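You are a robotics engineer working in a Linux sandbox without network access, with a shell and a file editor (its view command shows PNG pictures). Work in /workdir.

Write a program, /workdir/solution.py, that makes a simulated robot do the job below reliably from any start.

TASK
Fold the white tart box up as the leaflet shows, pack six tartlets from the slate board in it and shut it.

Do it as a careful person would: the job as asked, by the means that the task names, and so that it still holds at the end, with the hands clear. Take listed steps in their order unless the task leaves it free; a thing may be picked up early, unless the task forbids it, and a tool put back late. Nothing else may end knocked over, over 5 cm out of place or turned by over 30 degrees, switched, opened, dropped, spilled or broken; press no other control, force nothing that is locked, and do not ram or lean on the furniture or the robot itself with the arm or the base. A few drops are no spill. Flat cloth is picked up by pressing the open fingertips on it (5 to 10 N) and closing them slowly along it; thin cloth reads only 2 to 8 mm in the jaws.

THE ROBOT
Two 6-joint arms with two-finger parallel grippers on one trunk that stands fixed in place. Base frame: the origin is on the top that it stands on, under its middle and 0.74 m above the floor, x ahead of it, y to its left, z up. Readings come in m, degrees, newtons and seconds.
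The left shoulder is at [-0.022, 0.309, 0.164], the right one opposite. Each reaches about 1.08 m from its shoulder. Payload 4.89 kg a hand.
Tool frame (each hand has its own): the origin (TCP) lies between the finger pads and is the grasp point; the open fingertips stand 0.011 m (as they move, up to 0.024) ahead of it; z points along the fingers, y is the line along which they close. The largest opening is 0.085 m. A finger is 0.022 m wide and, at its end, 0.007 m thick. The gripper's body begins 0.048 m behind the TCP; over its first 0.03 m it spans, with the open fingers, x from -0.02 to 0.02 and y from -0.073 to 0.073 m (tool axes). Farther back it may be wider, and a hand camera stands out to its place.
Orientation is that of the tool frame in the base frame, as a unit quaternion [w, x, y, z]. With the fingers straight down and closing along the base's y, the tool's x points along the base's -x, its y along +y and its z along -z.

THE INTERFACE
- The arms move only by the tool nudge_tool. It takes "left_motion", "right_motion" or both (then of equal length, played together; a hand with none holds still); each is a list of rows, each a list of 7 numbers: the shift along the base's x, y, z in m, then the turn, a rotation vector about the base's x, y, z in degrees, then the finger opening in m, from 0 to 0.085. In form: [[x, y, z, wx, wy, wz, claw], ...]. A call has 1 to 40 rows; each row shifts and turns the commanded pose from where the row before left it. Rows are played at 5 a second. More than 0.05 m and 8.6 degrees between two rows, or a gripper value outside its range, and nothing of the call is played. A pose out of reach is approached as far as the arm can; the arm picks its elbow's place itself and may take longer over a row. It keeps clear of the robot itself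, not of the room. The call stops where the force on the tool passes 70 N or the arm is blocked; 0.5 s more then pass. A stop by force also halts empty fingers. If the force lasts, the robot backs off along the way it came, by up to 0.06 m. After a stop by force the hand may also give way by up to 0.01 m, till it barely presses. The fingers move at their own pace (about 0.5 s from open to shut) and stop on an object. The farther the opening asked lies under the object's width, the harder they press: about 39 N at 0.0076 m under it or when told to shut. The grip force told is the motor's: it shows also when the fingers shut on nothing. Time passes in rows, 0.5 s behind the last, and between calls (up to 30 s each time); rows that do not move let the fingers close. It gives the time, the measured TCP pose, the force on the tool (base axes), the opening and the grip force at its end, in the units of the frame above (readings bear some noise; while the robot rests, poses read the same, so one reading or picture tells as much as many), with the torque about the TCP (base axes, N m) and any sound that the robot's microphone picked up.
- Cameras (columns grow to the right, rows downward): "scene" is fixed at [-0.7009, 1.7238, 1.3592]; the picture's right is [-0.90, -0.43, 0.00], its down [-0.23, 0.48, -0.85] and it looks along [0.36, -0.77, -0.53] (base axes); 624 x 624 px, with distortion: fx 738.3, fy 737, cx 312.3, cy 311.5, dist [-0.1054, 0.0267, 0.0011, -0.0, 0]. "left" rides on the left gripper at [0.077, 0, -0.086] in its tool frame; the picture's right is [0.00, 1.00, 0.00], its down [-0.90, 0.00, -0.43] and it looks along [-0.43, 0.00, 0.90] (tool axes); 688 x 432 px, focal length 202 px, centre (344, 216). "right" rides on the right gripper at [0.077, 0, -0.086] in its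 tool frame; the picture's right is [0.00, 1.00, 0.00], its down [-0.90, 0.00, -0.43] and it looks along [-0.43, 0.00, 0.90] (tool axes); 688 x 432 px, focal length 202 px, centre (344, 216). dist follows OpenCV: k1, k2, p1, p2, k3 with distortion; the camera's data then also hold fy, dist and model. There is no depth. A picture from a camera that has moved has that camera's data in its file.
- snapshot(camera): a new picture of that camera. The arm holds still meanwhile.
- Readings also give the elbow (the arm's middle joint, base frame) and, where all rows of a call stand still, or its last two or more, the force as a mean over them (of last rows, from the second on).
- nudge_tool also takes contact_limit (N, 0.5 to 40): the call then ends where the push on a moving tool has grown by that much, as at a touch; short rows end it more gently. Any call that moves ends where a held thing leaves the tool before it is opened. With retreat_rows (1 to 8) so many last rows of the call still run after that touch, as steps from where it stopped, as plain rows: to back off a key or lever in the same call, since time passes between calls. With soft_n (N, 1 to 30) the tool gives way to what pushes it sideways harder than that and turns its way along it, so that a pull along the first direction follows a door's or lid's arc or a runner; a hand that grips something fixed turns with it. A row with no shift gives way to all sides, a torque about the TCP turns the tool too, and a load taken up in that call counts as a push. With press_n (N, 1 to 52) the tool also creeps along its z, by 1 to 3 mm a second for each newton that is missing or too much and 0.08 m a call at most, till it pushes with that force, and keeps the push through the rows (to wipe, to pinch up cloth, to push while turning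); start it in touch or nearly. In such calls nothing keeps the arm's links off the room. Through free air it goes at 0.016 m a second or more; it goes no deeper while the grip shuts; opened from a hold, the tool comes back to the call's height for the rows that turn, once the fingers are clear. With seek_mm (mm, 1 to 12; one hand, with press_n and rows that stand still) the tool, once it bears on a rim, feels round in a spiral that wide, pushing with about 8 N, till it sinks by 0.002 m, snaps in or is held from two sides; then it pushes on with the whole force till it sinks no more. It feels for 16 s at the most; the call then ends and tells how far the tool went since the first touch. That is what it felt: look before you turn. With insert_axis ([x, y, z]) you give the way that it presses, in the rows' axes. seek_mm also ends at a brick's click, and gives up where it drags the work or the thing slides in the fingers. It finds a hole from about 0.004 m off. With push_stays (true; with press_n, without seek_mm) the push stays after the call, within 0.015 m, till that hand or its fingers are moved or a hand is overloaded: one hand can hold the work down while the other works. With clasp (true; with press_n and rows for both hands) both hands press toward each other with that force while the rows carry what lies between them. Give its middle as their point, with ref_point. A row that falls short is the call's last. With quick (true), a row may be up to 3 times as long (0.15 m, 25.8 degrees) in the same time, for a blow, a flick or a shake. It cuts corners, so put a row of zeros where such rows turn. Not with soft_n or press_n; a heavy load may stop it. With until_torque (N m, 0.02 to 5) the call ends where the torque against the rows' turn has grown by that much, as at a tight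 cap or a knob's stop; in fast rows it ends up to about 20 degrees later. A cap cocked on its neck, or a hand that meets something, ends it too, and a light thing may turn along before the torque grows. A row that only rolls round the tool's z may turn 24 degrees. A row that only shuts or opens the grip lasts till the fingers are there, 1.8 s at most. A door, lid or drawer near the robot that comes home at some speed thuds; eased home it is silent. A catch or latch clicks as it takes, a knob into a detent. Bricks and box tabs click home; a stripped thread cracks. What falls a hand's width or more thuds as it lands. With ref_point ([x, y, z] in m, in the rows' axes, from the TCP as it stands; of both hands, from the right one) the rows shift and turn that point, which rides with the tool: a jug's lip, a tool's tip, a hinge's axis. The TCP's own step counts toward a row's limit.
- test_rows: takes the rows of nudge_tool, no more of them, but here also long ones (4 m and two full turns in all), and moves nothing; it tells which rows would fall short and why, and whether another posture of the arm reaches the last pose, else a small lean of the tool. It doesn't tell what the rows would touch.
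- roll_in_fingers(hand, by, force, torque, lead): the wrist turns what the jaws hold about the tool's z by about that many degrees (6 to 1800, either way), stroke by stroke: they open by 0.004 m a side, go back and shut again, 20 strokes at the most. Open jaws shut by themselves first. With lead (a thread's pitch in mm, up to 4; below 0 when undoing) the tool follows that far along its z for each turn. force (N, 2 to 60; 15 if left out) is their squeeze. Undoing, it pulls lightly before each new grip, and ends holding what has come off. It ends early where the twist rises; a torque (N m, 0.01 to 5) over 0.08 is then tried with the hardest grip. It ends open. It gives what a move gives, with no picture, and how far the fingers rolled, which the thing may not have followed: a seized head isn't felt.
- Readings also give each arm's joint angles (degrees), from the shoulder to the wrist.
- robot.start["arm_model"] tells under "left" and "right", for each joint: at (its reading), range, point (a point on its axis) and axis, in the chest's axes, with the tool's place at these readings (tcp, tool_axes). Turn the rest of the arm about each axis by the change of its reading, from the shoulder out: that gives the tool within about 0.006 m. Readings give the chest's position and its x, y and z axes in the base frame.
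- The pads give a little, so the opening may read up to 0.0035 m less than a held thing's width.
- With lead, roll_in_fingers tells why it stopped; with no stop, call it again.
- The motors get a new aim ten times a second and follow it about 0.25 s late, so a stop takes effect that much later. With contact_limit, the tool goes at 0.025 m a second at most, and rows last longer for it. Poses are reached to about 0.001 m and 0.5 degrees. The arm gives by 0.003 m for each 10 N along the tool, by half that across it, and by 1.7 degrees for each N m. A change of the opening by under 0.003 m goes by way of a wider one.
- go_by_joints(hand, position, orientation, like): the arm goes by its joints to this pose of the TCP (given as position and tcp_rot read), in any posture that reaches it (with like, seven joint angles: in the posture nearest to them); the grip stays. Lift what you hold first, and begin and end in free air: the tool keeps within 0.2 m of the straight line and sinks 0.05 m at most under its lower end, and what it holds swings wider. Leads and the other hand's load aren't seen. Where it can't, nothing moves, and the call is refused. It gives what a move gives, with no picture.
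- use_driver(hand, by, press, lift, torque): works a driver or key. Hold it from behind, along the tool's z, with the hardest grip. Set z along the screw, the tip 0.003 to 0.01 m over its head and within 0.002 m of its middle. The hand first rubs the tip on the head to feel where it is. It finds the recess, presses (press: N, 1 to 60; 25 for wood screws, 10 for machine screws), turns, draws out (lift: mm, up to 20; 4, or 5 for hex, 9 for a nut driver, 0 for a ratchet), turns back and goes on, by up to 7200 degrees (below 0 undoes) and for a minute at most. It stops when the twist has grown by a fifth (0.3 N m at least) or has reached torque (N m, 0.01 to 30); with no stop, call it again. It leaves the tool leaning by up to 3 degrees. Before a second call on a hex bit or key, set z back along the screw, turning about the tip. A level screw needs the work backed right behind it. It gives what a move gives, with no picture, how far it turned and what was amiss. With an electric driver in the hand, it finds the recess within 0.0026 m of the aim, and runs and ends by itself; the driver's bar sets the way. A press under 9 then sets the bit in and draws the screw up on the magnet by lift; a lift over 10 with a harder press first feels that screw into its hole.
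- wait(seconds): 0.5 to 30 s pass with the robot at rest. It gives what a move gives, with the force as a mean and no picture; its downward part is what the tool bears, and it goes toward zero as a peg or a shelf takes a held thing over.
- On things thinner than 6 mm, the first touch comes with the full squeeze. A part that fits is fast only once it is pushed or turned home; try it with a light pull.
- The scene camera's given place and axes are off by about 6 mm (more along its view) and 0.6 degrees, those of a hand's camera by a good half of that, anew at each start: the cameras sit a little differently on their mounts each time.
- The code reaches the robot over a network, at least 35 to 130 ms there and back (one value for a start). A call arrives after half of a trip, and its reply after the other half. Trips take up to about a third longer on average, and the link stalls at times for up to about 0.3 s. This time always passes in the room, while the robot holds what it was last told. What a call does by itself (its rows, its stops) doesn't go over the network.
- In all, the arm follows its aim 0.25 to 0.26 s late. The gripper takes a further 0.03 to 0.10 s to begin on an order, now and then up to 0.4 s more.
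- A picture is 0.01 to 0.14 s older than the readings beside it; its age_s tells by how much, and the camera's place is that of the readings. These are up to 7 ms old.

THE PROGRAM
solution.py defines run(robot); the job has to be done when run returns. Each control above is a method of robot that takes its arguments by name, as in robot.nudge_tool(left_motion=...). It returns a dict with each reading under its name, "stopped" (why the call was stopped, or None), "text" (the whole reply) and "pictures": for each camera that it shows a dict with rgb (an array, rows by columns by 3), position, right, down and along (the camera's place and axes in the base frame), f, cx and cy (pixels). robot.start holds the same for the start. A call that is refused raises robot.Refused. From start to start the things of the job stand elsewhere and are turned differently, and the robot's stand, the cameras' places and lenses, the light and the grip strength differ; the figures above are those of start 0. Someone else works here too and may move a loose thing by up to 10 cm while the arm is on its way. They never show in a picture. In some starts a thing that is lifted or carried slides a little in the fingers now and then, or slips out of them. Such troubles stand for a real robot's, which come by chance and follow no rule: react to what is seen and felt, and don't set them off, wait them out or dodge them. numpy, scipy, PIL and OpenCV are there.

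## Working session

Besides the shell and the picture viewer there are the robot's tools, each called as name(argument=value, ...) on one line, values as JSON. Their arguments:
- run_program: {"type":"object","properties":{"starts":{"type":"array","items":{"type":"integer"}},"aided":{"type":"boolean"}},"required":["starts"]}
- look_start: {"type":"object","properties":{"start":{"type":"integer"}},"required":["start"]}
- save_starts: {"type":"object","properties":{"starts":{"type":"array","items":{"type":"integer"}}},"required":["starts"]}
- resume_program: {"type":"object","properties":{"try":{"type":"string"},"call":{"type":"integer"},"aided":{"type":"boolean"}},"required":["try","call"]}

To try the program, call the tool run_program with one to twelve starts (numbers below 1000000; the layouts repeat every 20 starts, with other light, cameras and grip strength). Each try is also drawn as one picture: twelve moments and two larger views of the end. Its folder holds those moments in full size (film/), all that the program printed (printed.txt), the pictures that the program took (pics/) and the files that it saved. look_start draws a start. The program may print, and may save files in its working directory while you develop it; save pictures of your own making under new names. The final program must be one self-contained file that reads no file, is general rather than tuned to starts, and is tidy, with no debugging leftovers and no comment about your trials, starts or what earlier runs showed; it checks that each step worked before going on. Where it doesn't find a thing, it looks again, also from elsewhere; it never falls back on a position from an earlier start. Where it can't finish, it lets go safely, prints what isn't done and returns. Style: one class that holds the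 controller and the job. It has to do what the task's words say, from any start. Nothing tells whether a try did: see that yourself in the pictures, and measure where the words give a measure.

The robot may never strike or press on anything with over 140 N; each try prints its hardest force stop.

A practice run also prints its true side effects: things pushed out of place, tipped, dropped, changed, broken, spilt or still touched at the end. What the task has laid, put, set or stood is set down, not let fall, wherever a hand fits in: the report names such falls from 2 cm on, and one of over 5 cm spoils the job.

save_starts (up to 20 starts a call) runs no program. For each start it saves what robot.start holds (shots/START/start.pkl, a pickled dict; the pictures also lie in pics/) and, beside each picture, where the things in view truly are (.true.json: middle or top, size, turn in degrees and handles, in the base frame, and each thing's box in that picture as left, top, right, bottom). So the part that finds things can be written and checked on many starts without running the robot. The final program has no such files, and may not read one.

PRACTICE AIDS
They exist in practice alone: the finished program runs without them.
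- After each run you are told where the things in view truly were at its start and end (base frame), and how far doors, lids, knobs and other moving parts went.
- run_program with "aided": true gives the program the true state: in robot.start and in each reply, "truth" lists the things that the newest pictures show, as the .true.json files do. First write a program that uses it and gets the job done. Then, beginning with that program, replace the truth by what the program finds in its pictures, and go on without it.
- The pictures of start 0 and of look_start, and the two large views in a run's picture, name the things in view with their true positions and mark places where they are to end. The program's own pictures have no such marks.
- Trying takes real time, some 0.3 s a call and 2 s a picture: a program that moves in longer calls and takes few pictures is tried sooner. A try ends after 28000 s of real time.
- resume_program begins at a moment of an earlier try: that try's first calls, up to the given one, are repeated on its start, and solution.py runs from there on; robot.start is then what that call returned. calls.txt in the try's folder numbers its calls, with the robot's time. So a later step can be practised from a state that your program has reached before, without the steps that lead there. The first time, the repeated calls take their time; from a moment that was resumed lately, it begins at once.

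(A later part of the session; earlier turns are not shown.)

run_program(starts=[506,508,509,510,511,513,517,518,503,514,505,515], aided=false)

```text
start 506: the program ran to its end; ended at 976 s after 571 calls; force stops 0; side effects: none; picture: runs/089_start506/film.png
truly, at the start (base frame, m): white tart box middle [0.124, 0.158, 0.002], turned 8.0 degrees; tartlet middle [0.179, -0.181, 0.021], turned -167.0 degrees; tartlet middle [0.266, -0.251, 0.021], turned 146.0 degrees; tartlet middle [0.187, -0.259, 0.021], turned 99.0 degrees; tartlet middle [0.274, -0.328, 0.021], turned 52.0 degrees; tartlet middle [0.194, -0.336, 0.021], turned 5.0 degrees; tartlet middle [0.259, -0.173, 0.021], turned -120.0 degrees; tart box leaflet middle [0.448, 0.161, 0.133], turned -71.0 degrees; white tart box right front ear middle [0.266, 0.069, 0.002], turned to -0.0 degrees (shut 90.0, open 0.0); slate board middle [0.227, -0.255, 0.006], turned 5.0 degrees; white tart box right side middle [0.252, 0.175, 0.002], turned to 0.0 degrees (shut 90.0, open 0.0); white tart box inner wall middle [0.144, 0.004, 0.002], turned to 0.0 degrees (shut 90.0, open 0.0); white tart box wall top middle [0.141, 0.029, 0.002], turned to -0.0 degrees (shut 90.0, open 0.0); white tart box front wall middle [0.138, 0.055, 0.002], turned to -0.0 degrees (shut 90.0, open 0.0)
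truly, at the end (base frame, m): white tart box wall top middle [0.167, -0.043, 0.047], turned to 85.2 degrees (shut 90.0, open 0.0); white tart box back wall middle [0.171, 0.119, 0.024], turned to 87.2 degrees (shut 90.0, open 0.0); white tart box lid flap middle [0.167, -0.034, 0.029], turned to 86.9 degrees (shut 90.0, open 0.0); white tart box inner wall middle [0.167, -0.039, 0.025], turned to 93.8 degrees (shut 90.0, open 0.0); white tart box front wall middle [0.167, -0.046, 0.024], turned to 89.4 degrees (shut 90.0, open 0.0); white tart box left back ear middle [0.09, 0.117, 0.024], turned to 89.3 degrees (shut 90.0, open 0.0); white tart box lid middle [0.169, 0.043, 0.047], turned to 92.7 degrees (shut 90.0, open 0.0); white tart box left lid wing middle [0.071, 0.043, 0.03], turned to 103.3 degrees (shut 90.0, open 0.0); white tart box left side middle [0.062, 0.039, 0.024], turned to 89.2 degrees (shut 90.0, open 0.0); white tart box right side middle [0.276, 0.033, 0.024], turned to 89.2 degrees (shut 90.0, open 0.0); slate board middle [0.227, -0.255, 0.006], turned 5.0 degrees; tart box leaflet middle [0.448, 0.161, 0.133], turned -71.0 degrees
truly, parts that move: white tart box right front ear turns from 90 (shut) to 0 (open) degrees: -0 at the start, -12.7 to 163 on the way, 89.6 at the end; white tart box right side turns from 90 (shut) to 0 (open) degrees: 0 at the start, 0 to 140.5 on the way, 89.2 at the end; white tart box inner wall turns from 90 (shut) to 0 (open) degrees: 0 at the start, -0.4 to 123.5 on the way, 93.8 at the end; white tart box wall top turns from 90 (shut) to 0 (open) degrees: -0 at the start, -0 to 87.9 on the way, 85.2 at the end; white tart box front wall turns from 90 (shut) to 0 (open) degrees: -0 at the start, -0.1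 to 90.9 on the way, 89.4 at the end; white tart box right back ear turns from 90 (shut) to 0 (open) degrees: 0 at the start, -12.7 to 155.7 on the way, 87.8 at the end; white tart box back wall turns from 90 (shut) to 0 (open) degrees: -0 at the start, -1 to 90.5 on the way, 87.2 at the end; white tart box right lid wing turns from 90 (shut) to 0 (open) degrees: 0 at the start, -0.3 to 172 on the way, 97.1 at the end
The box is folded, packed with six tartlets and shut.

start 508: the program ran to its end; ended at 981 s after 577 calls; force stops 0; side effects: none; picture: runs/089_start508/film.png
truly, at the start (base frame, m): white tart box middle [0.148, 0.172, 0.002], turned -8.0 degrees; tartlet middle [0.225, -0.194, 0.021], turned 162.0 degrees; tartlet middle [0.197, -0.122, 0.021], turned -104.0 degrees; tartlet middle [0.18, -0.296, 0.021], turned 21.0 degrees; tartlet middle [0.151, -0.224, 0.021], turned 115.0 degrees; tartlet middle [0.254, -0.267, 0.021], turned 68.0 degrees; tartlet middle [0.122, -0.151, 0.021], turned -151.0 degrees; tart box leaflet middle [0.424, 0.191, 0.133], turned -96.0 degrees
truly, at the end (base frame, m): white tart box wall top middle [0.161, -0.037, 0.047], turned to 84.4 degrees (shut 90.0, open 0.0); white tart box back wall middle [0.165, 0.125, 0.024], turned to 87.3 degrees (shut 90.0, open 0.0); white tart box lid flap middle [0.161, -0.028, 0.027], turned to 86.3 degrees (shut 90.0, open 0.0); white tart box inner wall middle [0.161, -0.033, 0.025], turned to 94.6 degrees (shut 90.0, open 0.0); white tart box front wall middle [0.161, -0.04, 0.024], turned to 89.4 degrees (shut 90.0, open 0.0); white tart box lid middle [0.163, 0.049, 0.046], turned to 93.2 degrees (shut 90.0, open 0.0); white tart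 box left side middle [0.057, 0.045, 0.024], turned to 91.1 degrees (shut 90.0, open 0.0); white tart box right side middle [0.27, 0.039, 0.024], turned to 89.3 degrees (shut 90.0, open 0.0); slate board middle [0.188, -0.209, 0.006], turned 21.0 degrees; tart box leaflet middle [0.424, 0.191, 0.133], turned -96.0 degrees
truly, parts that move: white tart box right side turns from 90 (shut) to 0 (open) degrees: 0 at the start, 0 to 140.5 on the way, 89.3 at the end; white tart box right back ear turns from 90 (shut) to 0 (open) degrees: 0 at the start, -12.7 to 157.1 on the way, 87.7 at the end; white tart box right front ear turns from 90 (shut) to 0 (open) degrees: -0 at the start, -12.7 to 161.7 on the way, 89.6 at the end; white tart box back wall turns from 90 (shut) to 0 (open) degrees: -0 at the start, -0.9 to 90.5 on the way, 87.3 at the end; white tart box right lid wing turns from 90 (shut) to 0 (open) degrees: 0 at the start, -0.1 to 172 on the way, 97 at the end; white tart box front wall turns from 90 (shut) to 0 (open) degrees: -0 at the start, -0.1 to 91.1 on the way, 89.4 at the end; white tart box lid turns from 90 (shut) to 0 (open) degrees: 0 at the start, -10.5 to 93.4 on the way, 93.2 at the end; white tart box wall top turns from 90 (shut) to 0 (open) degrees: -0 at the start, -0 to 85.9 on the way, 84.4 at the end
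The box is folded, packed with six tartlets and shut.

start 509: the program ran to its end; ended at 980 s after 571 calls; force stops 0; side effects: none; picture: runs/089_start509/film.png
truly, at the start (base frame, m): white tart box middle [0.058, -0.185, 0.002], turned 167.0 degrees; tartlet middle [0.137, 0.137, 0.021], turned -165.0 degrees; white tart box inside top [0.057, -0.187, 0.003], turned 167.0 degrees; tartlet middle [0.045, 0.2, 0.021], turned -24.0 degrees; tartlet middle [0.06, 0.121, 0.021], turned -71.0 degrees; tartlet middle [0.213, 0.152, 0.021], turned 101.0 degrees; tartlet middle [0.197, 0.23, 0.021], turned 148.0 degrees; tartlet middle [0.121, 0.215, 0.021], turned -118.0 degrees; white tart box left front ear middle [0.208, -0.111, 0.002], turned to -0.0 degrees (shut 90.0, open 0.0); slate board middle [0.129, 0.176, 0.006], turned 101.0 degrees
truly, at the end (base frame, m): white tart box wall top middle [0.171, 0.037, 0.047], turned to 85.1 degrees (shut 90.0, open 0.0); white tart box back wall middle [0.172, -0.124, 0.024], turned to 87.2 degrees (shut 90.0, open 0.0); white tart box lid flap middle [0.171, 0.029, 0.028], turned to 86.6 degrees (shut 90.0, open 0.0); white tart box inner wall middle [0.171, 0.033, 0.025], turned to 94.0 degrees (shut 90.0, open 0.0); white tart box front wall middle [0.171, 0.04, 0.024], turned to 89.4 degrees (shut 90.0, open 0.0); white tart box lid middle [0.172, -0.049, 0.046], turned to 92.9 degrees (shut 90.0, open 0.0); white tart box right side middle [0.065, -0.042, 0.024], turned to 89.2 degrees (shut 90.0, open 0.0); white tart box left lid wing middle [0.271, -0.046, 0.029], turned to 97.7 degrees (shut 90.0, open 0.0); white tart box left side middle [0.278, -0.041, 0.024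], turned to 89.2 degrees (shut 90.0, open 0.0); slate board middle [0.129, 0.176, 0.006], turned 101.0 degrees; tart box leaflet middle [-0.205, -0.136, 0.133], turned 83.0 degrees
truly, parts that move: white tart box left front ear turns from 90 (shut) to 0 (open) degrees: -0 at the start, -14.1 to 161.1 on the way, 89.6 at the end; white tart box left side turns from 90 (shut) to 0 (open) degrees: 0 at the start, 0 to 141.2 on the way, 89.2 at the end; white tart box left back ear turns from 90 (shut) to 0 (open) degrees: 0 at the start, -14.1 to 156.1 on the way, 87.6 at the end; white tart box front wall turns from 90 (shut) to 0 (open) degrees: -0 at the start, -0 to 90.6 on the way, 89.4 at the end; white tart box wall top turns from 90 (shut) to 0 (open) degrees: -0 at the start, -0 to 86.6 on the way, 85.1 at the end; white tart box inner wall turns from 90 (shut) to 0 (open) degrees: 0 at the start, -0.3 to 122.8 on the way, 94 at the end; white tart box back wall turns from 90 (shut) to 0 (open) degrees: -0 at the start, -1 to 90.5 on the way, 87.2 at the end; white tart box right front ear turns from 90 (shut) to 0 (open) degrees: -0 at the start, -19.5 to 159 on the way, 89.6 at the end
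The box is folded, packed with six tartlets and shut.

start 510: the program ran to its end; ended at 982 s after 563 calls; force stops 0; side effects: none; picture: runs/089_start510/film.png
truly, at the start (base frame, m): white tart box middle [0.159, 0.144, 0.002], turned 9.0 degrees; tartlet middle [0.073, -0.162, 0.021], turned 31.0 degrees; tartlet middle [0.179, -0.198, 0.021], turned 172.0 degrees; tartlet middle [0.142, -0.126, 0.021], turned 125.0 degrees; tartlet middle [0.003, -0.198, 0.021], turned -63.0 degrees; tartlet middle [0.109, -0.233, 0.021], turned 78.0 degrees; tartlet middle [0.04, -0.269, 0.021], turned -16.0 degrees; tart box leaflet middle [0.465, 0.204, 0.133], turned -90.0 degrees; white tart box right front ear middle [0.304, 0.06, 0.002], turned to -0.0 degrees (shut 90.0, open 0.0)
truly, at the end (base frame, m): white tart box wall top middle [0.16, -0.039, 0.047], turned to 83.1 degrees (shut 90.0, open 0.0); white tart box back wall middle [0.165, 0.122, 0.024], turned to 87.3 degrees (shut 90.0, open 0.0); white tart box lid flap middle [0.161, -0.031, 0.027], turned to 86.5 degrees (shut 90.0, open 0.0); white tart box inner wall middle [0.16, -0.036, 0.025], turned to 95.9 degrees (shut 90.0, open 0.0); white tart box front wall middle [0.16, -0.043, 0.024], turned to 89.4 degrees (shut 90.0, open 0.0); white tart box lid middle [0.163, 0.046, 0.046], turned to 93.0 degrees (shut 90.0, open 0.0); white tart box left side middle [0.056, 0.042, 0.024], turned to 89.2 degrees (shut 90.0, open 0.0); white tart box right side middle [0.269, 0.036, 0.024], turned to 89.2 degrees (shut 90.0, open 0.0); slate board middle [0.091, -0.198, 0.006], turned -63.0 degrees; tart box leaflet middle [0.465, 0.204, 0.133], turned -90.0 degrees
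truly, parts that move: white tart box right front ear turns from 90 (shut) to 0 (open) degrees: -0 at the start, -14.1 to 161.9 on the way, 89.6 at the end; white tart box right side turns from 90 (shut) to 0 (open) degrees: 0 at the start, 0 to 141.2 on the way, 89.2 at the end; white tart box back wall turns from 90 (shut) to 0 (open) degrees: -0 at the start, -0.7 to 90.5 on the way, 87.3 at the end; white tart box right lid wing turns from 90 (shut) to 0 (open) degrees: 0 at the start, -0.2 to 172 on the way, 97.8 at the end; white tart box front wall turns from 90 (shut) to 0 (open) degrees: -0 at the start, -0.1 to 91.3 on the way, 89.4 at the end; white tart box wall top turns from 90 (shut) to 0 (open) degrees: -0 at the start, -0 to 84.6 on the way, 83.1 at the end; white tart box inner wall turns from 90 (shut) to 0 (open) degrees: 0 at the start, -0.2 to 122.1 on the way, 95.9 at the end; white tart box right back ear turns from 90 (shut) to 0 (open) degrees: 0 at the start, -14.1 to 156.5 on the way, 87.7 at the end
The box is folded, packed with six tartlets and shut.

start 511: the program ran to its end; ended at 990 s after 572 calls; force stops 0; side effects: none; picture: runs/089_start511/film.png
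truly, at the start (base frame, m): white tart box middle [0.188, 0.133, 0.002], turned 9.0 degrees; tartlet middle [0.163, -0.3, 0.021], turned 33.0 degrees; white tart box inside top [0.188, 0.135, 0.003], turned 9.0 degrees; tartlet middle [0.079, -0.169, 0.021], turned -139.0 degrees; tartlet middle [0.121, -0.235, 0.021], turned 127.0 degrees; tartlet middle [0.23, -0.257, 0.021], turned 80.0 degrees; tartlet middle [0.188, -0.192, 0.021], turned 174.0 degrees; tartlet middle [0.146, -0.126, 0.021], turned -92.0 degrees; tart box leaflet middle [0.506, 0.109, 0.133], turned -94.0 degrees; white tart box right front ear middle [0.332, 0.047, 0.002], turned to -0.0 degrees (shut 90.0, open 0.0); white tart box inner wall middle [0.212, -0.02, 0.002], turned to 0.0 degrees (shut 90.0, open 0.0); white tart box wall top middle [0.208, 0.005, 0.002], turned to -0.0 degrees (shut 90.0, open 0.0); white tart box front wall middle [0.204, 0.03, 0.002], turned to -0.0 degrees (shut 90.0, open 0.0); white tart box right side middle [0.316, 0.153, 0.002], turned to 0.0 degrees (shut 90.0, open 0.0); slate board middle [0.154, -0.213, 0.006], turned 33.0 degrees
truly, at the end (base frame, m): white tart box wall top middle [0.161, -0.039, 0.047], turned to 84.2 degrees (shut 90.0, open 0.0); white tart box back wall middle [0.163, 0.122, 0.024], turned to 87.2 degrees (shut 90.0, open 0.0); white tart box lid flap middle [0.161, -0.031, 0.029], turned to 86.9 degrees (shut 90.0, open 0.0); white tart box inner wall middle [0.161, -0.035, 0.025], turned to 94.9 degrees (shut 90.0, open 0.0); white tart box front wall middle [0.161, -0.042, 0.024], turned to 89.4 degrees (shut 90.0, open 0.0); white tart box lid middle [0.162, 0.047, 0.047], turned to 92.6 degrees (shut 90.0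, open 0.0); white tart box left side middle [0.055, 0.041, 0.024], turned to 89.2 degrees (shut 90.0, open 0.0); white tart box right side middle [0.269, 0.038, 0.024], turned to 89.2 degrees (shut 90.0, open 0.0); slate board middle [0.154, -0.213, 0.006], turned 33.0 degrees; tart box leaflet middle [0.506, 0.109, 0.133], turned -94.0 degrees
truly, parts that move: white tart box right front ear turns from 90 (shut) to 0 (open) degrees: -0 at the start, -12.1 to 161.1 on the way, 89.6 at the end; white tart box inner wall turns from 90 (shut) to 0 (open) degrees: 0 at the start, -0.1 to 123.4 on the way, 94.9 at the end; white tart box wall top turns from 90 (shut) to 0 (open) degrees: -0 at the start, -0 to 85.7 on the way, 84.2 at the end; white tart box front wall turns from 90 (shut) to 0 (open) degrees: -0 at the start, -0.1 to 90.7 on the way, 89.4 at the end; white tart box right side turns from 90 (shut) to 0 (open) degrees: 0 at the start, 0 to 140.2 on the way, 89.2 at the end; white tart box right back ear turns from 90 (shut) to 0 (open) degrees: 0 at the start, -12.1 to 156.3 on the way, 89.3 at the end; white tart box back wall turns from 90 (shut) to 0 (open) degrees: -0 at the start, -7.4 to 90.5 on the way, 87.2 at the end; white tart box right lid wing turns from 90 (shut) to 0 (open) degrees: 0 at the start, 0 to 172 on the way, 98.1 at the end
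The box is folded, packed with six tartlets and shut.

start 513: the program ran to its end; ended at 956 s after 562 calls; force stops 0; side effects: none; picture: runs/089_start513/film.png
truly, at the start (base frame, m): white tart box middle [0.066, 0.167, 0.002], turned -11.0 degrees; tartlet middle [0.216, -0.138, 0.021], turned 109.0 degrees; white tart box inside top [0.066, 0.169, 0.003], turned -11.0 degrees; tartlet middle [0.231, -0.216, 0.021], turned 156.0 degrees; tartlet middle [0.14, -0.152, 0.021], turned 15.0 degrees; tart box leaflet middle [0.451, 0.106, 0.133], turned -95.0 degrees; slate board middle [0.147, -0.192, 0.006], turned -79.0 degrees
truly, at the end (base frame, m): white tart box wall top middle [0.161, -0.035, 0.047], turned to 85.2 degrees (shut 90.0, open 0.0); white tart box back wall middle [0.167, 0.126, 0.024], turned to 87.3 degrees (shut 90.0, open 0.0); white tart box lid flap middle [0.162, -0.027, 0.027], turned to 86.3 degrees (shut 90.0, open 0.0); white tart box inner wall middle [0.161, -0.031, 0.025], turned to 93.8 degrees (shut 90.0, open 0.0); white tart box front wall middle [0.161, -0.038, 0.024], turned to 89.4 degrees (shut 90.0, open 0.0); white tart box lid middle [0.164, 0.05, 0.046], turned to 93.3 degrees (shut 90.0, open 0.0); white tart box left side middle [0.058, 0.047, 0.024], turned to 90.3 degrees (shut 90.0, open 0.0); white tart box right side middle [0.271, 0.04, 0.024], turned to 89.4 degrees (shut 90.0, open 0.0); slate board middle [0.147, -0.192, 0.006], turned -79.0 degrees; tart box leaflet middle [0.451, 0.106, 0.133], turned -95.0 degrees
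truly, parts that move: white tart box right lid wing turns from 90 (shut) to 0 (open) degrees: 0 at the start, 0 to 172 on the way, 95.9 at the end; white tart box back wall turns from 90 (shut) to 0 (open) degrees: -0 at the start, -17.5 to 90.5 on the way, 87.3 at the end; white tart box lid turns from 90 (shut) to 0 (open) degrees: 0 at the start, -10.6 to 94.1 on the way, 93.3 at the end; white tart box right back ear turns from 90 (shut) to 0 (open) degrees: 0 at the start, -12.8 to 155.3 on the way, 89.4 at the end; white tart box right side turns from 90 (shut) to 0 (open) degrees: 0 at the start, 0 to 140.6 on the way, 89.4 at the end; white tart box right front ear turns from 90 (shut) to 0 (open) degrees: -0 at the start, -12.8 to 161.7 on the way, 89.6 at the end; white tart box front wall turns from 90 (shut) to 0 (open) degrees: -0 at the start, -0.1 to 90.7 on the way, 89.4 at the end; white tart box wall top turns from 90 (shut) to 0 (open) degrees: -0 at the start, -0 to 88 on the way, 85.2 at the end
The box is folded, packed with six tartlets and shut.

start 517: the program ran to its end; ended at 978 s after 557 calls; force stops 0; side effects: none; picture: runs/089_start517/film.png
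truly, at the start (base frame, m): white tart box middle [0.075, 0.191, 0.002], turned 6.0 degrees; tartlet middle [0.116, -0.195, 0.021], turned -35.0 degrees; tartlet middle [0.193, -0.184, 0.021], turned 59.0 degrees; tartlet middle [0.182, -0.105, 0.021], turned 12.0 degrees; tartlet middle [0.271, -0.172, 0.021], turned 153.0 degrees; tartlet middle [0.105, -0.116, 0.021], turned -82.0 degrees; tartlet middle [0.259, -0.093, 0.021], turned 106.0 degrees; tart box leaflet middle [0.514, 0.126, 0.133], turned -88.0 degrees; white tart box right front ear middle [0.215, 0.098, 0.002], turned to -0.0 degrees (shut 90.0, open 0.0); slate board middle [0.188, -0.144, 0.006], turned -82.0 degrees
truly, at the end (base frame, m): white tart box wall top middle [0.166, -0.037, 0.047], turned to 84.8 degrees (shut 90.0, open 0.0); white tart box back wall middle [0.169, 0.125, 0.024], turned to 87.3 degrees (shut 90.0, open 0.0); white tart box lid flap middle [0.166, -0.028, 0.026], turned to 86.0 degrees (shut 90.0, open 0.0); white tart box inner wall middle [0.166, -0.033, 0.025], turned to 94.3 degrees (shut 90.0, open 0.0); white tart box front wall middle [0.166, -0.04, 0.024], turned to 89.4 degrees (shut 90.0, open 0.0); white tart box lid middle [0.168, 0.049, 0.045], turned to 93.6 degrees (shut 90.0, open 0.0); white tart box left side middle [0.061, 0.044, 0.024], turned to 91.3 degrees (shut 90.0, open 0.0); white tart box right side middle [0.274, 0.04, 0.024], turned to 89.3 degrees (shut 90.0, open 0.0); slate board middle [0.187, -0.15, 0.006], turned -83.0 degrees; tart box leaflet middle [0.514, 0.126, 0.133], turned -88.0 degrees
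truly, parts that move: white tart box right front ear turns from 90 (shut) to 0 (open) degrees: -0 at the start, -10.8 to 163.2 on the way, 89.6 at the end; white tart box right side turns from 90 (shut) to 0 (open) degrees: 0 at the start, 0 to 139.6 on the way, 89.3 at the end; white tart box front wall turns from 90 (shut) to 0 (open) degrees: -0 at the start, -0.1 to 90.7 on the way, 89.4 at the end; white tart box wall top turns from 90 (shut) to 0 (open) degrees: -0 at the start, -0 to 86.9 on the way, 84.8 at the end; white tart box right lid wing turns from 90 (shut) to 0 (open) degrees: 0 at the start, 0 to 172 on the way, 97.3 at the end; white tart box back wall turns from 90 (shut) to 0 (open) degrees: -0 at the start, -1 to 90.5 on the way, 87.3 at the end; white tart box inner wall turns from 90 (shut) to 0 (open) degrees: 0 at the start, -0.4 to 123.9 on the way, 94.3 at the end; white tart box right back ear turns from 90 (shut) to 0 (open) degrees: 0 at the start, -10.7 to 156.9 on the way, 89.3 at the end
The box is folded, packed with six tartlets and shut.

start 518: the program ran to its end; ended at 948 s after 563 calls; force stops 0; side effects: none; picture: runs/089_start518/film.png
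truly, at the start (base frame, m): white tart box middle [0.103, 0.169, 0.002], turned -9.0 degrees; tartlet middle [0.104, -0.119, 0.021], turned -47.0 degrees; white tart box inside top [0.103, 0.171, 0.003], turned -9.0 degrees; tartlet middle [0.163, -0.214, 0.021], turned 172.0 degrees; tartlet middle [0.18, -0.136, 0.021], turned -141.0 degrees; tartlet middle [0.087, -0.197, 0.021], turned -94.0 degrees; tartlet middle [0.256, -0.152, 0.021], turned 125.0 degrees; tartlet middle [0.24, -0.23, 0.021], turned 78.0 degrees; tart box leaflet middle [0.512, 0.021, 0.133], turned -93.0 degrees
truly, at the end (base frame, m): white tart box middle [0.17, 0.041, 0.002], turned 0.0 degrees; white tart box inside top [0.17, 0.042, 0.003], turned 0.0 degrees; white tart box wall top middle [0.17, -0.038, 0.047], turned to 86.3 degrees (shut 90.0, open 0.0); white tart box back wall middle [0.169, 0.123, 0.024], turned to 87.3 degrees (shut 90.0, open 0.0); white tart box lid flap middle [0.17, -0.03, 0.027], turned to 86.3 degrees (shut 90.0, open 0.0); white tart box inner wall middle [0.17, -0.034, 0.025], turned to 92.7 degrees (shut 90.0, open 0.0); white tart box front wall middle [0.17, -0.041, 0.024], turned to 89.4 degrees (shut 90.0, open 0.0); white tart box lid middle [0.17, 0.048, 0.046], turned to 93.3 degrees (shut 90.0, open 0.0); white tart box left side middle [0.063, 0.041, 0.024], turned to 89.3 degrees (shut 90.0, open 0.0); white tart box right side middle [0.276, 0.041, 0.024], turned to 89.3 degrees (shut 90.0, open 0.0); slate board middle [0.172, -0.175, 0.006], turned 78.0 degrees; tart box leaflet middle [0.512, 0.021, 0.133], turned -93.0 degrees
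truly, parts that move: white tart box right side turns from 90 (shut) to 0 (open) degrees: 0 at the start, 0 to 139.8 on the way, 89.3 at the end; white tart box right back ear turns from 90 (shut) to 0 (open) degrees: 0 at the start, -11.3 to 155.7 on the way, 89.4 at the end; white tart box right front ear turns from 90 (shut) to 0 (open) degrees: -0 at the start, -11.3 to 162 on the way, 89.6 at the end; white tart box right lid wing turns from 90 (shut) to 0 (open) degrees: 0 at the start, -0.3 to 172 on the way, 97.1 at the end; white tart box back wall turns from 90 (shut) to 0 (open) degrees: -0 at the start, -0.9 to 90.5 on the way, 87.3 at the end; white tart box front wall turns from 90 (shut) to 0 (open) degrees: -0 at the start, -0.1 to 92 on the way, 89.4 at the end; white tart box wall top turns from 90 (shut) to 0 (open) degrees: -0 at the start, -0 to 87.8 on the way, 86.3 at the end; white tart box inner wall turns from 90 (shut) to 0 (open) degrees: 0 at the start, -0.2 to 122.2 on the way, 92.7 at the end
The box is folded, packed with six tartlets and shut.

start 503: the program ran to its end; ended at 994 s after 573 calls; force stops 0; side effects: none; picture: runs/089_start503/film.png
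truly, at the start (base frame, m): white tart box middle [0.054, 0.173, 0.002], turned 10.0 degrees; tartlet middle [0.081, -0.132, 0.021], turned 16.0 degrees; tartlet middle [0.157, -0.116, 0.021], turned 110.0 degrees; tartlet middle [0.174, -0.194, 0.021], turned 157.0 degrees; tartlet middle [0.098, -0.211, 0.021], turned 63.0 degrees; tartlet middle [0.022, -0.227, 0.021], turned -31.0 degrees; tartlet middle [0.005, -0.149, 0.021], turned -78.0 degrees; tart box leaflet middle [0.38, 0.124, 0.133], turned -96.0 degrees; white tart box right front ear middle [0.2, 0.089, 0.002], turned to -0.0 degrees (shut 90.0, open 0.0)
truly, at the end (base frame, m): white tart box wall top middle [0.16, -0.036, 0.047], turned to 85.6 degrees (shut 90.0, open 0.0); white tart box back wall middle [0.163, 0.125, 0.024], turned to 87.2 degrees (shut 90.0, open 0.0); white tart box lid flap middle [0.16, -0.028, 0.028], turned to 86.8 degrees (shut 90.0, open 0.0); white tart box inner wall middle [0.16, -0.032, 0.025], turned to 93.5 degrees (shut 90.0, open 0.0); white tart box front wall middle [0.16, -0.039, 0.024], turned to 89.4 degrees (shut 90.0, open 0.0); white tart box lid middle [0.162, 0.05, 0.047], turned to 92.7 degrees (shut 90.0, open 0.0); white tart box left lid wing middle [0.064, 0.048, 0.03], turned to 103.3 degrees (shut 90.0, open 0.0); white tart box left side middle [0.055, 0.044, 0.024], turned to 90.0 degrees (shut 90.0, open 0.0); white tart box right side middle [0.268, 0.041, 0.024], turned to 89.3 degrees (shut 90.0, open 0.0); slate board middle [0.09, -0.172, 0.006], turned -78.0 degrees; tart box leaflet middle [0.39, 0.122, 0.133], turned -96.0 degrees
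truly, parts that move: white tart box right front ear turns from 90 (shut) to 0 (open) degrees: -0 at the start, -16.8 to 161.8 on the way, 90.1 at the end; white tart box right side turns from 90 (shut) to 0 (open) degrees: 0 at the start, 0 to 142.1 on the way, 89.3 at the end; white tart box right back ear turns from 90 (shut) to 0 (open) degrees: 0 at the start, -16.8 to 156 on the way, 87.8 at the end; white tart box front wall turns from 90 (shut) to 0 (open) degrees: -0 at the start, -0.1 to 91.5 on the way, 89.4 at the end; white tart box right lid wing turns from 90 (shut) to 0 (open) degrees: 0 at the start, -1.1 to 172 on the way, 96.7 at the end; white tart box wall top turns from 90 (shut) to 0 (open) degrees: -0 at the start, -0 to 89 on the way, 85.6 at the end; white tart box back wall turns from 90 (shut) to 0 (open) degrees: -0 at the start, -0.6 to 90.5 on the way, 87.2 at the end; white tart box inner wall turns from 90 (shut) to 0 (open) degrees: 0 at the start, -0.1 to 125.3 on the way, 93.5 at the end
The box is folded, packed with six tartlets and shut.

start 514: the program ran to its end; ended at 977 s after 547 calls; force stops 0; side effects: none; picture: runs/089_start514/film.png
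truly, at the start (base frame, m): white tart box middle [0.064, 0.187, 0.002], turned 5.0 degrees; tartlet middle [0.253, -0.142, 0.021], turned -142.0 degrees; white tart box inside top [0.064, 0.188, 0.003], turned 5.0 degrees; tartlet middle [0.31, -0.238, 0.021], turned 77.0 degrees; tartlet middle [0.329, -0.16, 0.021], turned 124.0 degrees; tartlet middle [0.158, -0.202, 0.021], turned -95.0 degrees; tartlet middle [0.177, -0.124, 0.021], turned -48.0 degrees; tartlet middle [0.234, -0.22, 0.021], turned 171.0 degrees; tart box leaflet middle [0.397, 0.228, 0.133], turned -92.0 degrees; slate board middle [0.243, -0.181, 0.006], turned 77.0 degrees; white tart box right front ear middle [0.202, 0.091, 0.002], turned to -0.0 degrees (shut 90.0, open 0.0); white tart box right side middle [0.193, 0.198, 0.002], turned to 0.0 degrees (shut 90.0, open 0.0)
truly, at the end (base frame, m): white tart box wall top middle [0.167, -0.039, 0.047], turned to 84.6 degrees (shut 90.0, open 0.0); white tart box back wall middle [0.17, 0.122, 0.024], turned to 87.3 degrees (shut 90.0, open 0.0); white tart box lid flap middle [0.168, -0.031, 0.028], turned to 86.6 degrees (shut 90.0, open 0.0); white tart box inner wall middle [0.167, -0.035, 0.025], turned to 94.4 degrees (shut 90.0, open 0.0); white tart box front wall middle [0.167, -0.042, 0.024], turned to 89.4 degrees (shut 90.0, open 0.0); white tart box lid middle [0.169, 0.047, 0.046], turned to 93.0 degrees (shut 90.0, open 0.0); white tart box left lid wing middle [0.07, 0.045, 0.029], turned to 103.1 degrees (shut 90.0, open 0.0); white tart box left side middle [0.062, 0.041, 0.024], turned to 89.3 degrees (shut 90.0, open 0.0); white tart box right side middle [0.275, 0.038, 0.024], turned to 89.3 degrees (shut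 90.0, open 0.0); slate board middle [0.243, -0.181, 0.006], turned 77.0 degrees; tart box leaflet middle [0.397, 0.228, 0.133], turned -92.0 degrees
truly, parts that move: white tart box right front ear turns from 90 (shut) to 0 (open) degrees: -0 at the start, -14.5 to 161.5 on the way, 89.6 at the end; white tart box right side turns from 90 (shut) to 0 (open) degrees: 0 at the start, 0 to 141.4 on the way, 89.3 at the end; white tart box right back ear turns from 90 (shut) to 0 (open) degrees: 0 at the start, -14.5 to 155.5 on the way, 89.6 at the end; white tart box front wall turns from 90 (shut) to 0 (open) degrees: -0 at the start, -0.1 to 90.7 on the way, 89.4 at the end; white tart box right lid wing turns from 90 (shut) to 0 (open) degrees: 0 at the start, -0.3 to 172 on the way, 97.6 at the end; white tart box wall top turns from 90 (shut) to 0 (open) degrees: -0 at the start, -0 to 86.2 on the way, 84.6 at the end; white tart box inner wall turns from 90 (shut) to 0 (open) degrees: 0 at the start, -0.1 to 123.9 on the way, 94.4 at the end; white tart box back wall turns from 90 (shut) to 0 (open) degrees: -0 at the start, -0.8 to 90.5 on the way, 87.3 at the end
The box is folded, packed with six tartlets and shut.

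start 505: the program ran to its end; ended at 1008 s after 583 calls; force stops 0; side effects: none; picture: runs/089_start505/film.png
truly, at the start (base frame, m): white tart box middle [0.198, -0.152, 0.002], turned -148.0 degrees; tartlet middle [0.135, 0.16, 0.021], turned 17.0 degrees; white tart box inside top [0.199, -0.153, 0.003], turned -148.0 degrees; tartlet middle [0.07, 0.204, 0.021], turned -77.0 degrees; tartlet middle [0.244, 0.183, 0.021], turned 64.0 degrees; tartlet middle [0.179, 0.227, 0.021], turned -30.0 degrees; tartlet middle [0.2, 0.117, 0.021], turned 111.0 degrees; white tart box left side middle [0.307, -0.083, 0.002], turned to 0.0 degrees (shut 90.0, open 0.0); white tart box left front ear middle [0.25, 0.008, 0.002], turned to -0.0 degrees (shut 90.0, open 0.0); white tart box left back ear middle [0.363, -0.17, 0.002], turned to 0.0 degrees (shut 90.0, open 0.0); white tart box left lid wing middle [0.409, -0.262, 0.002], turned to 0.0 degrees (shut 90.0, open 0.0)
truly, at the end (base frame, m): white tart box middle [0.163, -0.042, 0.002], turned -179.0 degrees; white tart box wall top middle [0.162, 0.037, 0.047], turned to 83.7 degrees (shut 90.0, open 0.0); white tart box back wall middle [0.165, -0.124, 0.024], turned to 87.2 degrees (shut 90.0, open 0.0); white tart box lid flap middle [0.162, 0.029, 0.028], turned to 86.6 degrees (shut 90.0, open 0.0); white tart box inner wall middle [0.162, 0.033, 0.025], turned to 95.3 degrees (shut 90.0, open 0.0); white tart box front wall middle [0.161, 0.04, 0.024], turned to 89.4 degrees (shut 90.0, open 0.0); white tart box lid middle [0.164, -0.049, 0.046], turned to 93.0 degrees (shut 90.0, open 0.0); white tart box right side middle [0.057, -0.044, 0.024], turned to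 89.2 degrees (shut 90.0, open 0.0); white tart box left lid wing middle [0.263, -0.044, 0.029], turned to 97.3 degrees (shut 90.0, open 0.0); white tart box left side middle [0.27, -0.039, 0.024], turned to 89.2 degrees (shut 90.0, open 0.0); slate board middle [0.157, 0.194, 0.006], turned -124.0 degrees; tart box leaflet middle [-0.183, -0.086, 0.133], turned 90.0 degrees
truly, parts that move: white tart box left side turns from 90 (shut) to 0 (open) degrees: 0 at the start, 0 to 141.4 on the way, 89.2 at the end; white tart box left front ear turns from 90 (shut) to 0 (open) degrees: -0 at the start, -14.6 to 162.2 on the way, 89.6 at the end; white tart box left back ear turns from 90 (shut) to 0 (open) degrees: 0 at the start, -14.6 to 155.1 on the way, 87.6 at the end; white tart box left lid wing turns from 90 (shut) to 0 (open) degrees: 0 at the start, -0.6 to 172 on the way, 97.3 at the end; white tart box back wall turns from 90 (shut) to 0 (open) degrees: -0 at the start, -0.7 to 90.5 on the way, 87.2 at the end; white tart box lid turns from 90 (shut) to 0 (open) degrees: -0 at the start, -3 to 93.2 on the way, 93 at the end; white tart box right back ear turns from 90 (shut) to 0 (open) degrees: 0 at the start, -21.3 to 154.3 on the way, 89.3 at the end; white tart box front wall turns from 90 (shut) to 0 (open) degrees: -0 at the start, -0.1 to 90.7 on the way, 89.4 at the end
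The box is folded, packed with six tartlets and shut.

start 515: the program ran to its end; ended at 1042 s after 583 calls; force stops 0; side effects: none; picture: runs/089_start515/film.png
truly, at the start (base frame, m): white tart box middle [0.033, -0.199, 0.002], turned 168.0 degrees; tartlet middle [0.082, 0.228, 0.021], turned -64.0 degrees; white tart box inside top [0.033, -0.201, 0.003], turned 168.0 degrees; tartlet middle [0.122, 0.123, 0.021], turned -17.0 degrees; tartlet middle [0.115, 0.298, 0.021], turned -158.0 degrees; tartlet middle [0.049, 0.157, 0.021], turned 30.0 degrees; tartlet middle [0.155, 0.194, 0.021], turned -111.0 degrees; tartlet middle [0.187, 0.265, 0.021], turned 155.0 degrees; white tart box left front ear middle [0.181, -0.121, 0.002], turned to -0.0 degrees (shut 90.0, open 0.0); slate board middle [0.118, 0.211, 0.006], turned 155.0 degrees
truly, at the end (base frame, m): white tart box middle [0.169, -0.04, 0.002], turned -179.0 degrees; white tart box inside top [0.169, -0.042, 0.003], turned -179.0 degrees; white tart box wall top middle [0.167, 0.038, 0.047], turned to 85.7 degrees (shut 90.0, open 0.0); white tart box back wall middle [0.171, -0.123, 0.024], turned to 87.3 degrees (shut 90.0, open 0.0); white tart box lid flap middle [0.167, 0.03, 0.027], turned to 86.3 degrees (shut 90.0, open 0.0); white tart box inner wall middle [0.167, 0.035, 0.025], turned to 93.4 degrees (shut 90.0, open 0.0); white tart box front wall middle [0.166, 0.042, 0.024], turned to 89.4 degrees (shut 90.0, open 0.0); white tart box lid middle [0.169, -0.047, 0.046], turned to 93.3 degrees (shut 90.0, open 0.0); white tart box right side middle [0.062, -0.043, 0.024], turned to 89.3 degrees (shut 90.0, open 0.0); white tart box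 left lid wing middle [0.268, -0.042, 0.029], turned to 97.6 degrees (shut 90.0, open 0.0); white tart box left side middle [0.275, -0.037, 0.024], turned to 89.3 degrees (shut 90.0, open 0.0); slate board middle [0.118, 0.211, 0.006], turned 155.0 degrees; tart box leaflet middle [-0.258, -0.063, 0.133], turned 81.0 degrees
truly, parts that move: white tart box left front ear turns from 90 (shut) to 0 (open) degrees: -0 at the start, -12 to 162.9 on the way, 90.1 at the end; white tart box left side turns from 90 (shut) to 0 (open) degrees: 0 at the start, 0 to 140.2 on the way, 89.3 at the end; white tart box front wall turns from 90 (shut) to 0 (open) degrees: -0 at the start, -0.1 to 90.7 on the way, 89.4 at the end; white tart box wall top turns from 90 (shut) to 0 (open) degrees: -0 at the start, -0 to 88.9 on the way, 85.7 at the end; white tart box inner wall turns from 90 (shut) to 0 (open) degrees: 0 at the start, -0.3 to 123 on the way, 93.4 at the end; white tart box left back ear turns from 90 (shut) to 0 (open) degrees: 0 at the start, -12 to 157.3 on the way, 87.8 at the end; white tart box back wall turns from 90 (shut) to 0 (open) degrees: -0 at the start, -0.9 to 90.5 on the way, 87.3 at the end; white tart box right front ear turns from 90 (shut) to 0 (open) degrees: -0 at the start, -19.1 to 158.8 on the way, 89.6 at the end
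The box is folded, packed with six tartlets and shut.
```

```bash
cd /workdir && md5sum solution.py && cat dev/inside.py && ls | head -50
```

```text
d928281d375cc8614a6effdf77cbf4f6  solution.py
import cv2,numpy as np,glob,sys
T=[]
for r in sorted(glob.glob(f'/workdir/runs/{sys.argv[1]}_*')):
    P=sorted(glob.glob(r+'/pics/*.png')); a=cv2.imread(P[-9])[40:350,170:520]; b=cv2.imread(P[-2])[60:370,230:460]
    im=np.hstack([a,b]); cv2.putText(im,r[-3:],(5,22),0,.8,(0,255,0),2); T.append(cv2.resize(im,None,fx=.85,fy=.85,interpolation=cv2.INTER_AREA))
T+=[0*T[0]]*(-len(T)%3)
cv2.imwrite('/tmp/inside.png',np.vstack([np.hstack(T[i:i+3]) for i in range(0,len(T),3)]))
dev
pics
runs
shots
solution.py
src
start0
```

```bash
cd /workdir && ls runs | grep ^089 && ls runs/$(ls runs | grep ^089 | head -1)/pics | grep png | tail -14 && sed -i 's/P\[-9\]/P[-10]/; s/P\[-2\]/P[-3]/' dev/inside.py && python3 dev/inside.py 089
```

```text
089_start503
089_start505
089_start506
089_start508
089_start509
089_start510
089_start511
089_start513
089_start514
089_start515
089_start517
089_start518
558_right.png
562_right.png
578_left.png
579_right.png
580_right.png
584_left.png
585_right.png
592_left.png
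593_right.png
605_left.png
606_right.png
628_left.png
629_right.png
630_right.png
```

View /tmp/inside.png

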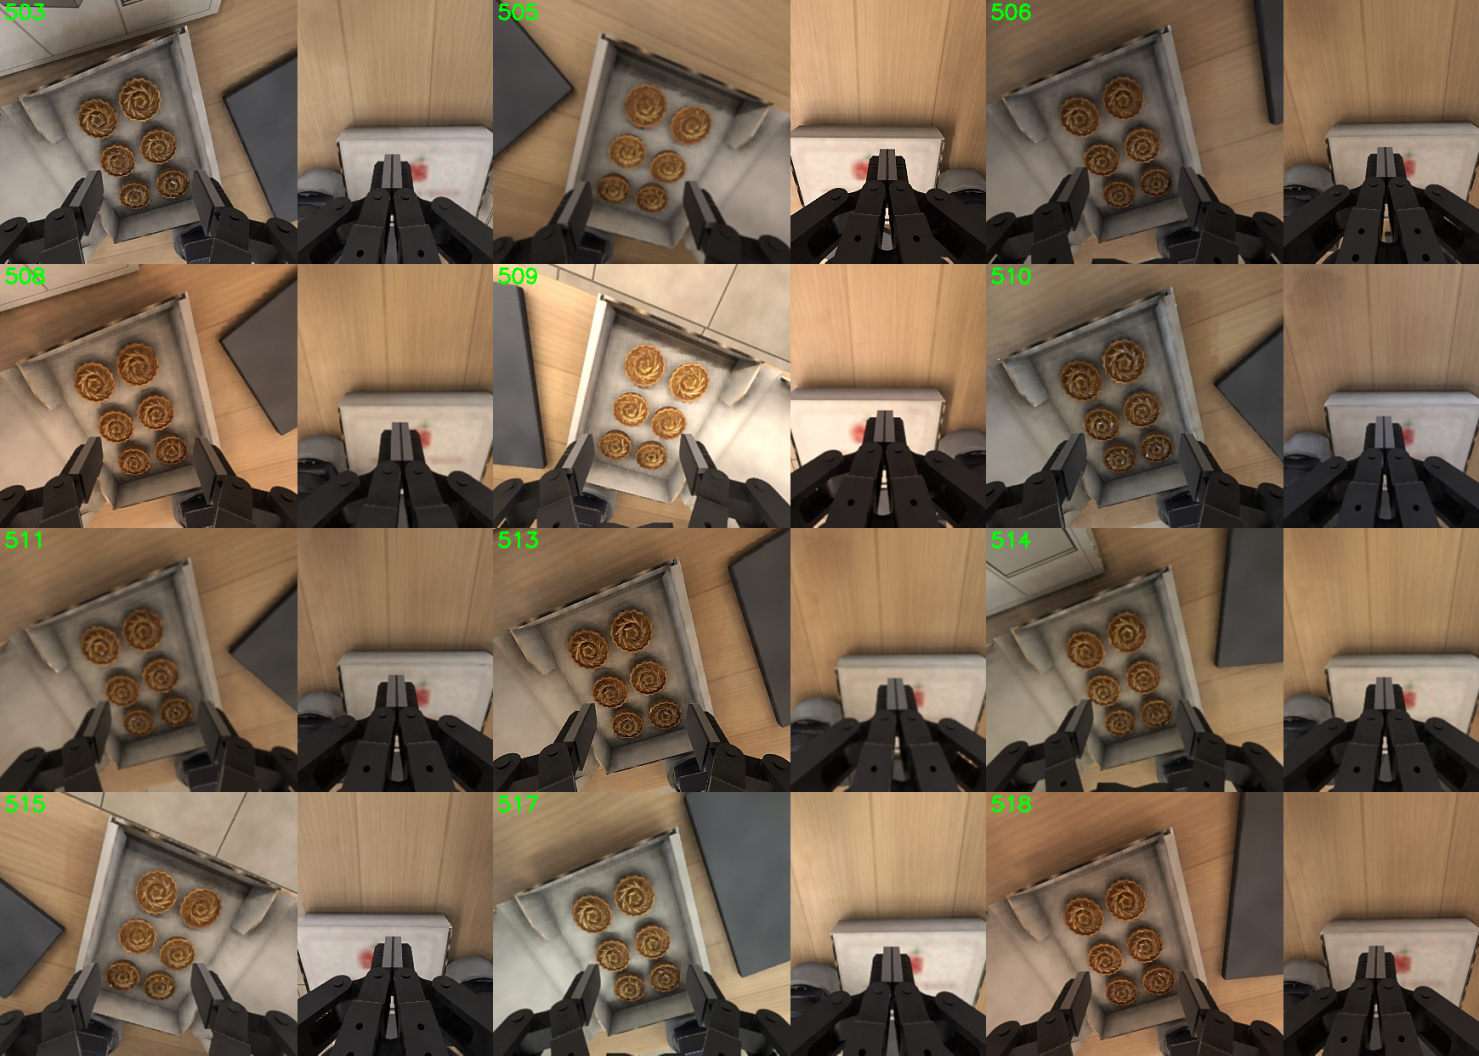

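```bash
cd /workdir && ls runs/089_start503 runs/089_start503/film && for r in runs/089_*; do echo "$r: $(tr '\n' '|' < $r/printed.txt | cut -c1-200)"; done; wc -l solution.py; grep -n "open(\|imread\|imwrite\|pickle\|truth\|np.load\|np.save" solution.py; grep -n "^class \|^def \|^import \|^from " solution.py
```

```text
runs/089_start503:
calls.txt
film
film.png
pics
printed.txt
solution.py

runs/089_start503/film:
00_0s.png
01_39s.png
02_72s.png
03_110s.png
04_157s.png
05_223s.png
06_352s.png
07_487s.png
08_641s.png
09_750s.png
10_879s.png
11_994s.png
runs/089_start503: The box is folded, packed with six tartlets and shut.|
runs/089_start505: The box is folded, packed with six tartlets and shut.|
runs/089_start506: The box is folded, packed with six tartlets and shut.|
runs/089_start508: The box is folded, packed with six tartlets and shut.|
runs/089_start509: The box is folded, packed with six tartlets and shut.|
runs/089_start510: The box is folded, packed with six tartlets and shut.|
runs/089_start511: The box is folded, packed with six tartlets and shut.|
runs/089_start513: The box is folded, packed with six tartlets and shut.|
runs/089_start514: The box is folded, packed with six tartlets and shut.|
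runs/089_start515: The box is folded, packed with six tartlets and shut.|
runs/089_start517: The box is folded, packed with six tartlets and shut.|
runs/089_start518: The box is folded, packed with six tartlets and shut.|
1254 solution.py
7:import re
8:from functools import partial
10:import cv2
11:import numpy as np
12:from scipy.spatial.transform import Rotation
25:def band(half_width, start, end):
29:def blank_panels():
54:def panel_edges(panels):
68:def edge_samples(edges):
109:def turn(axis, degrees):
113:def cs(degrees):
117:def spin(xy, degrees):
122:def apart(a, b):
127:def named(side, part):
131:def panel_frames(folds):
142:def attitude(pose):
147:def lean_and_roll(axes, about):
155:def tip_offset(opening, finger):
161:def hand_pose(tip, lean=(0, 0), roll=0, opening=0, finger=0):
167:def raised(pose, height):
171:def placed_frames(box, folds):
178:def placed_samples(box, folds, chosen, ahead=0):
184:def cast(box, folds, origin, rays):
204:def look_up(image, pixels):
210:class TartBoxJob:
1253:def run(robot):
```

```bash
cd /workdir && md5sum runs/089_*/solution.py | cut -c1-32 | sort | uniq -c && python3 -c "
import cv2,glob,numpy as np
T=[]
for r in sorted(glob.glob('runs/089_*')):
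    im=cv2.imread(sorted(glob.glob(r+'/film/*.png'))[-1])
    im=cv2.resize(im,(480,int(480*im.shape[0]/im.shape[1])),interpolation=cv2.INTER_AREA)
    cv2.putText(im,r[-3:],(5,22),0,.8,(0,255,0),2);T.append(im)
cv2.imwrite('/tmp/ends.png',np.vstack([np.hstack(T[i:i+4]) for i in range(0,12,4)]))
"
```

```text
     12 d928281d375cc8614a6effdf77cbf4f6
```

View /tmp/ends.png

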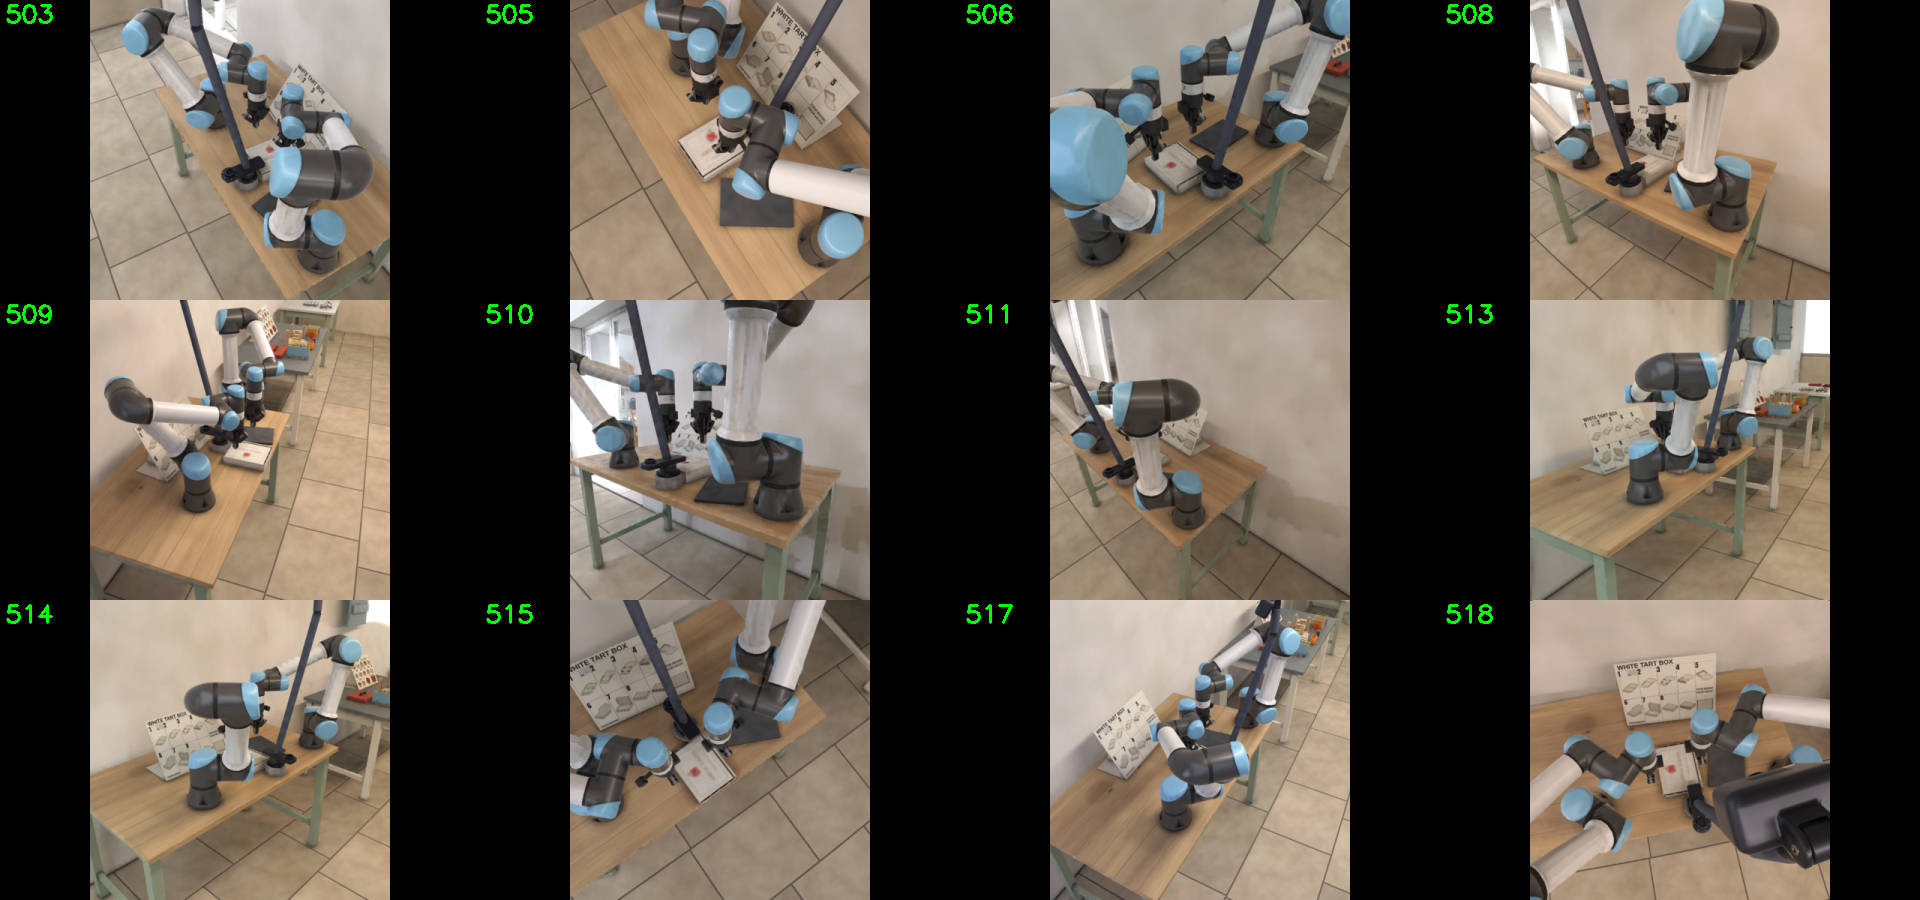

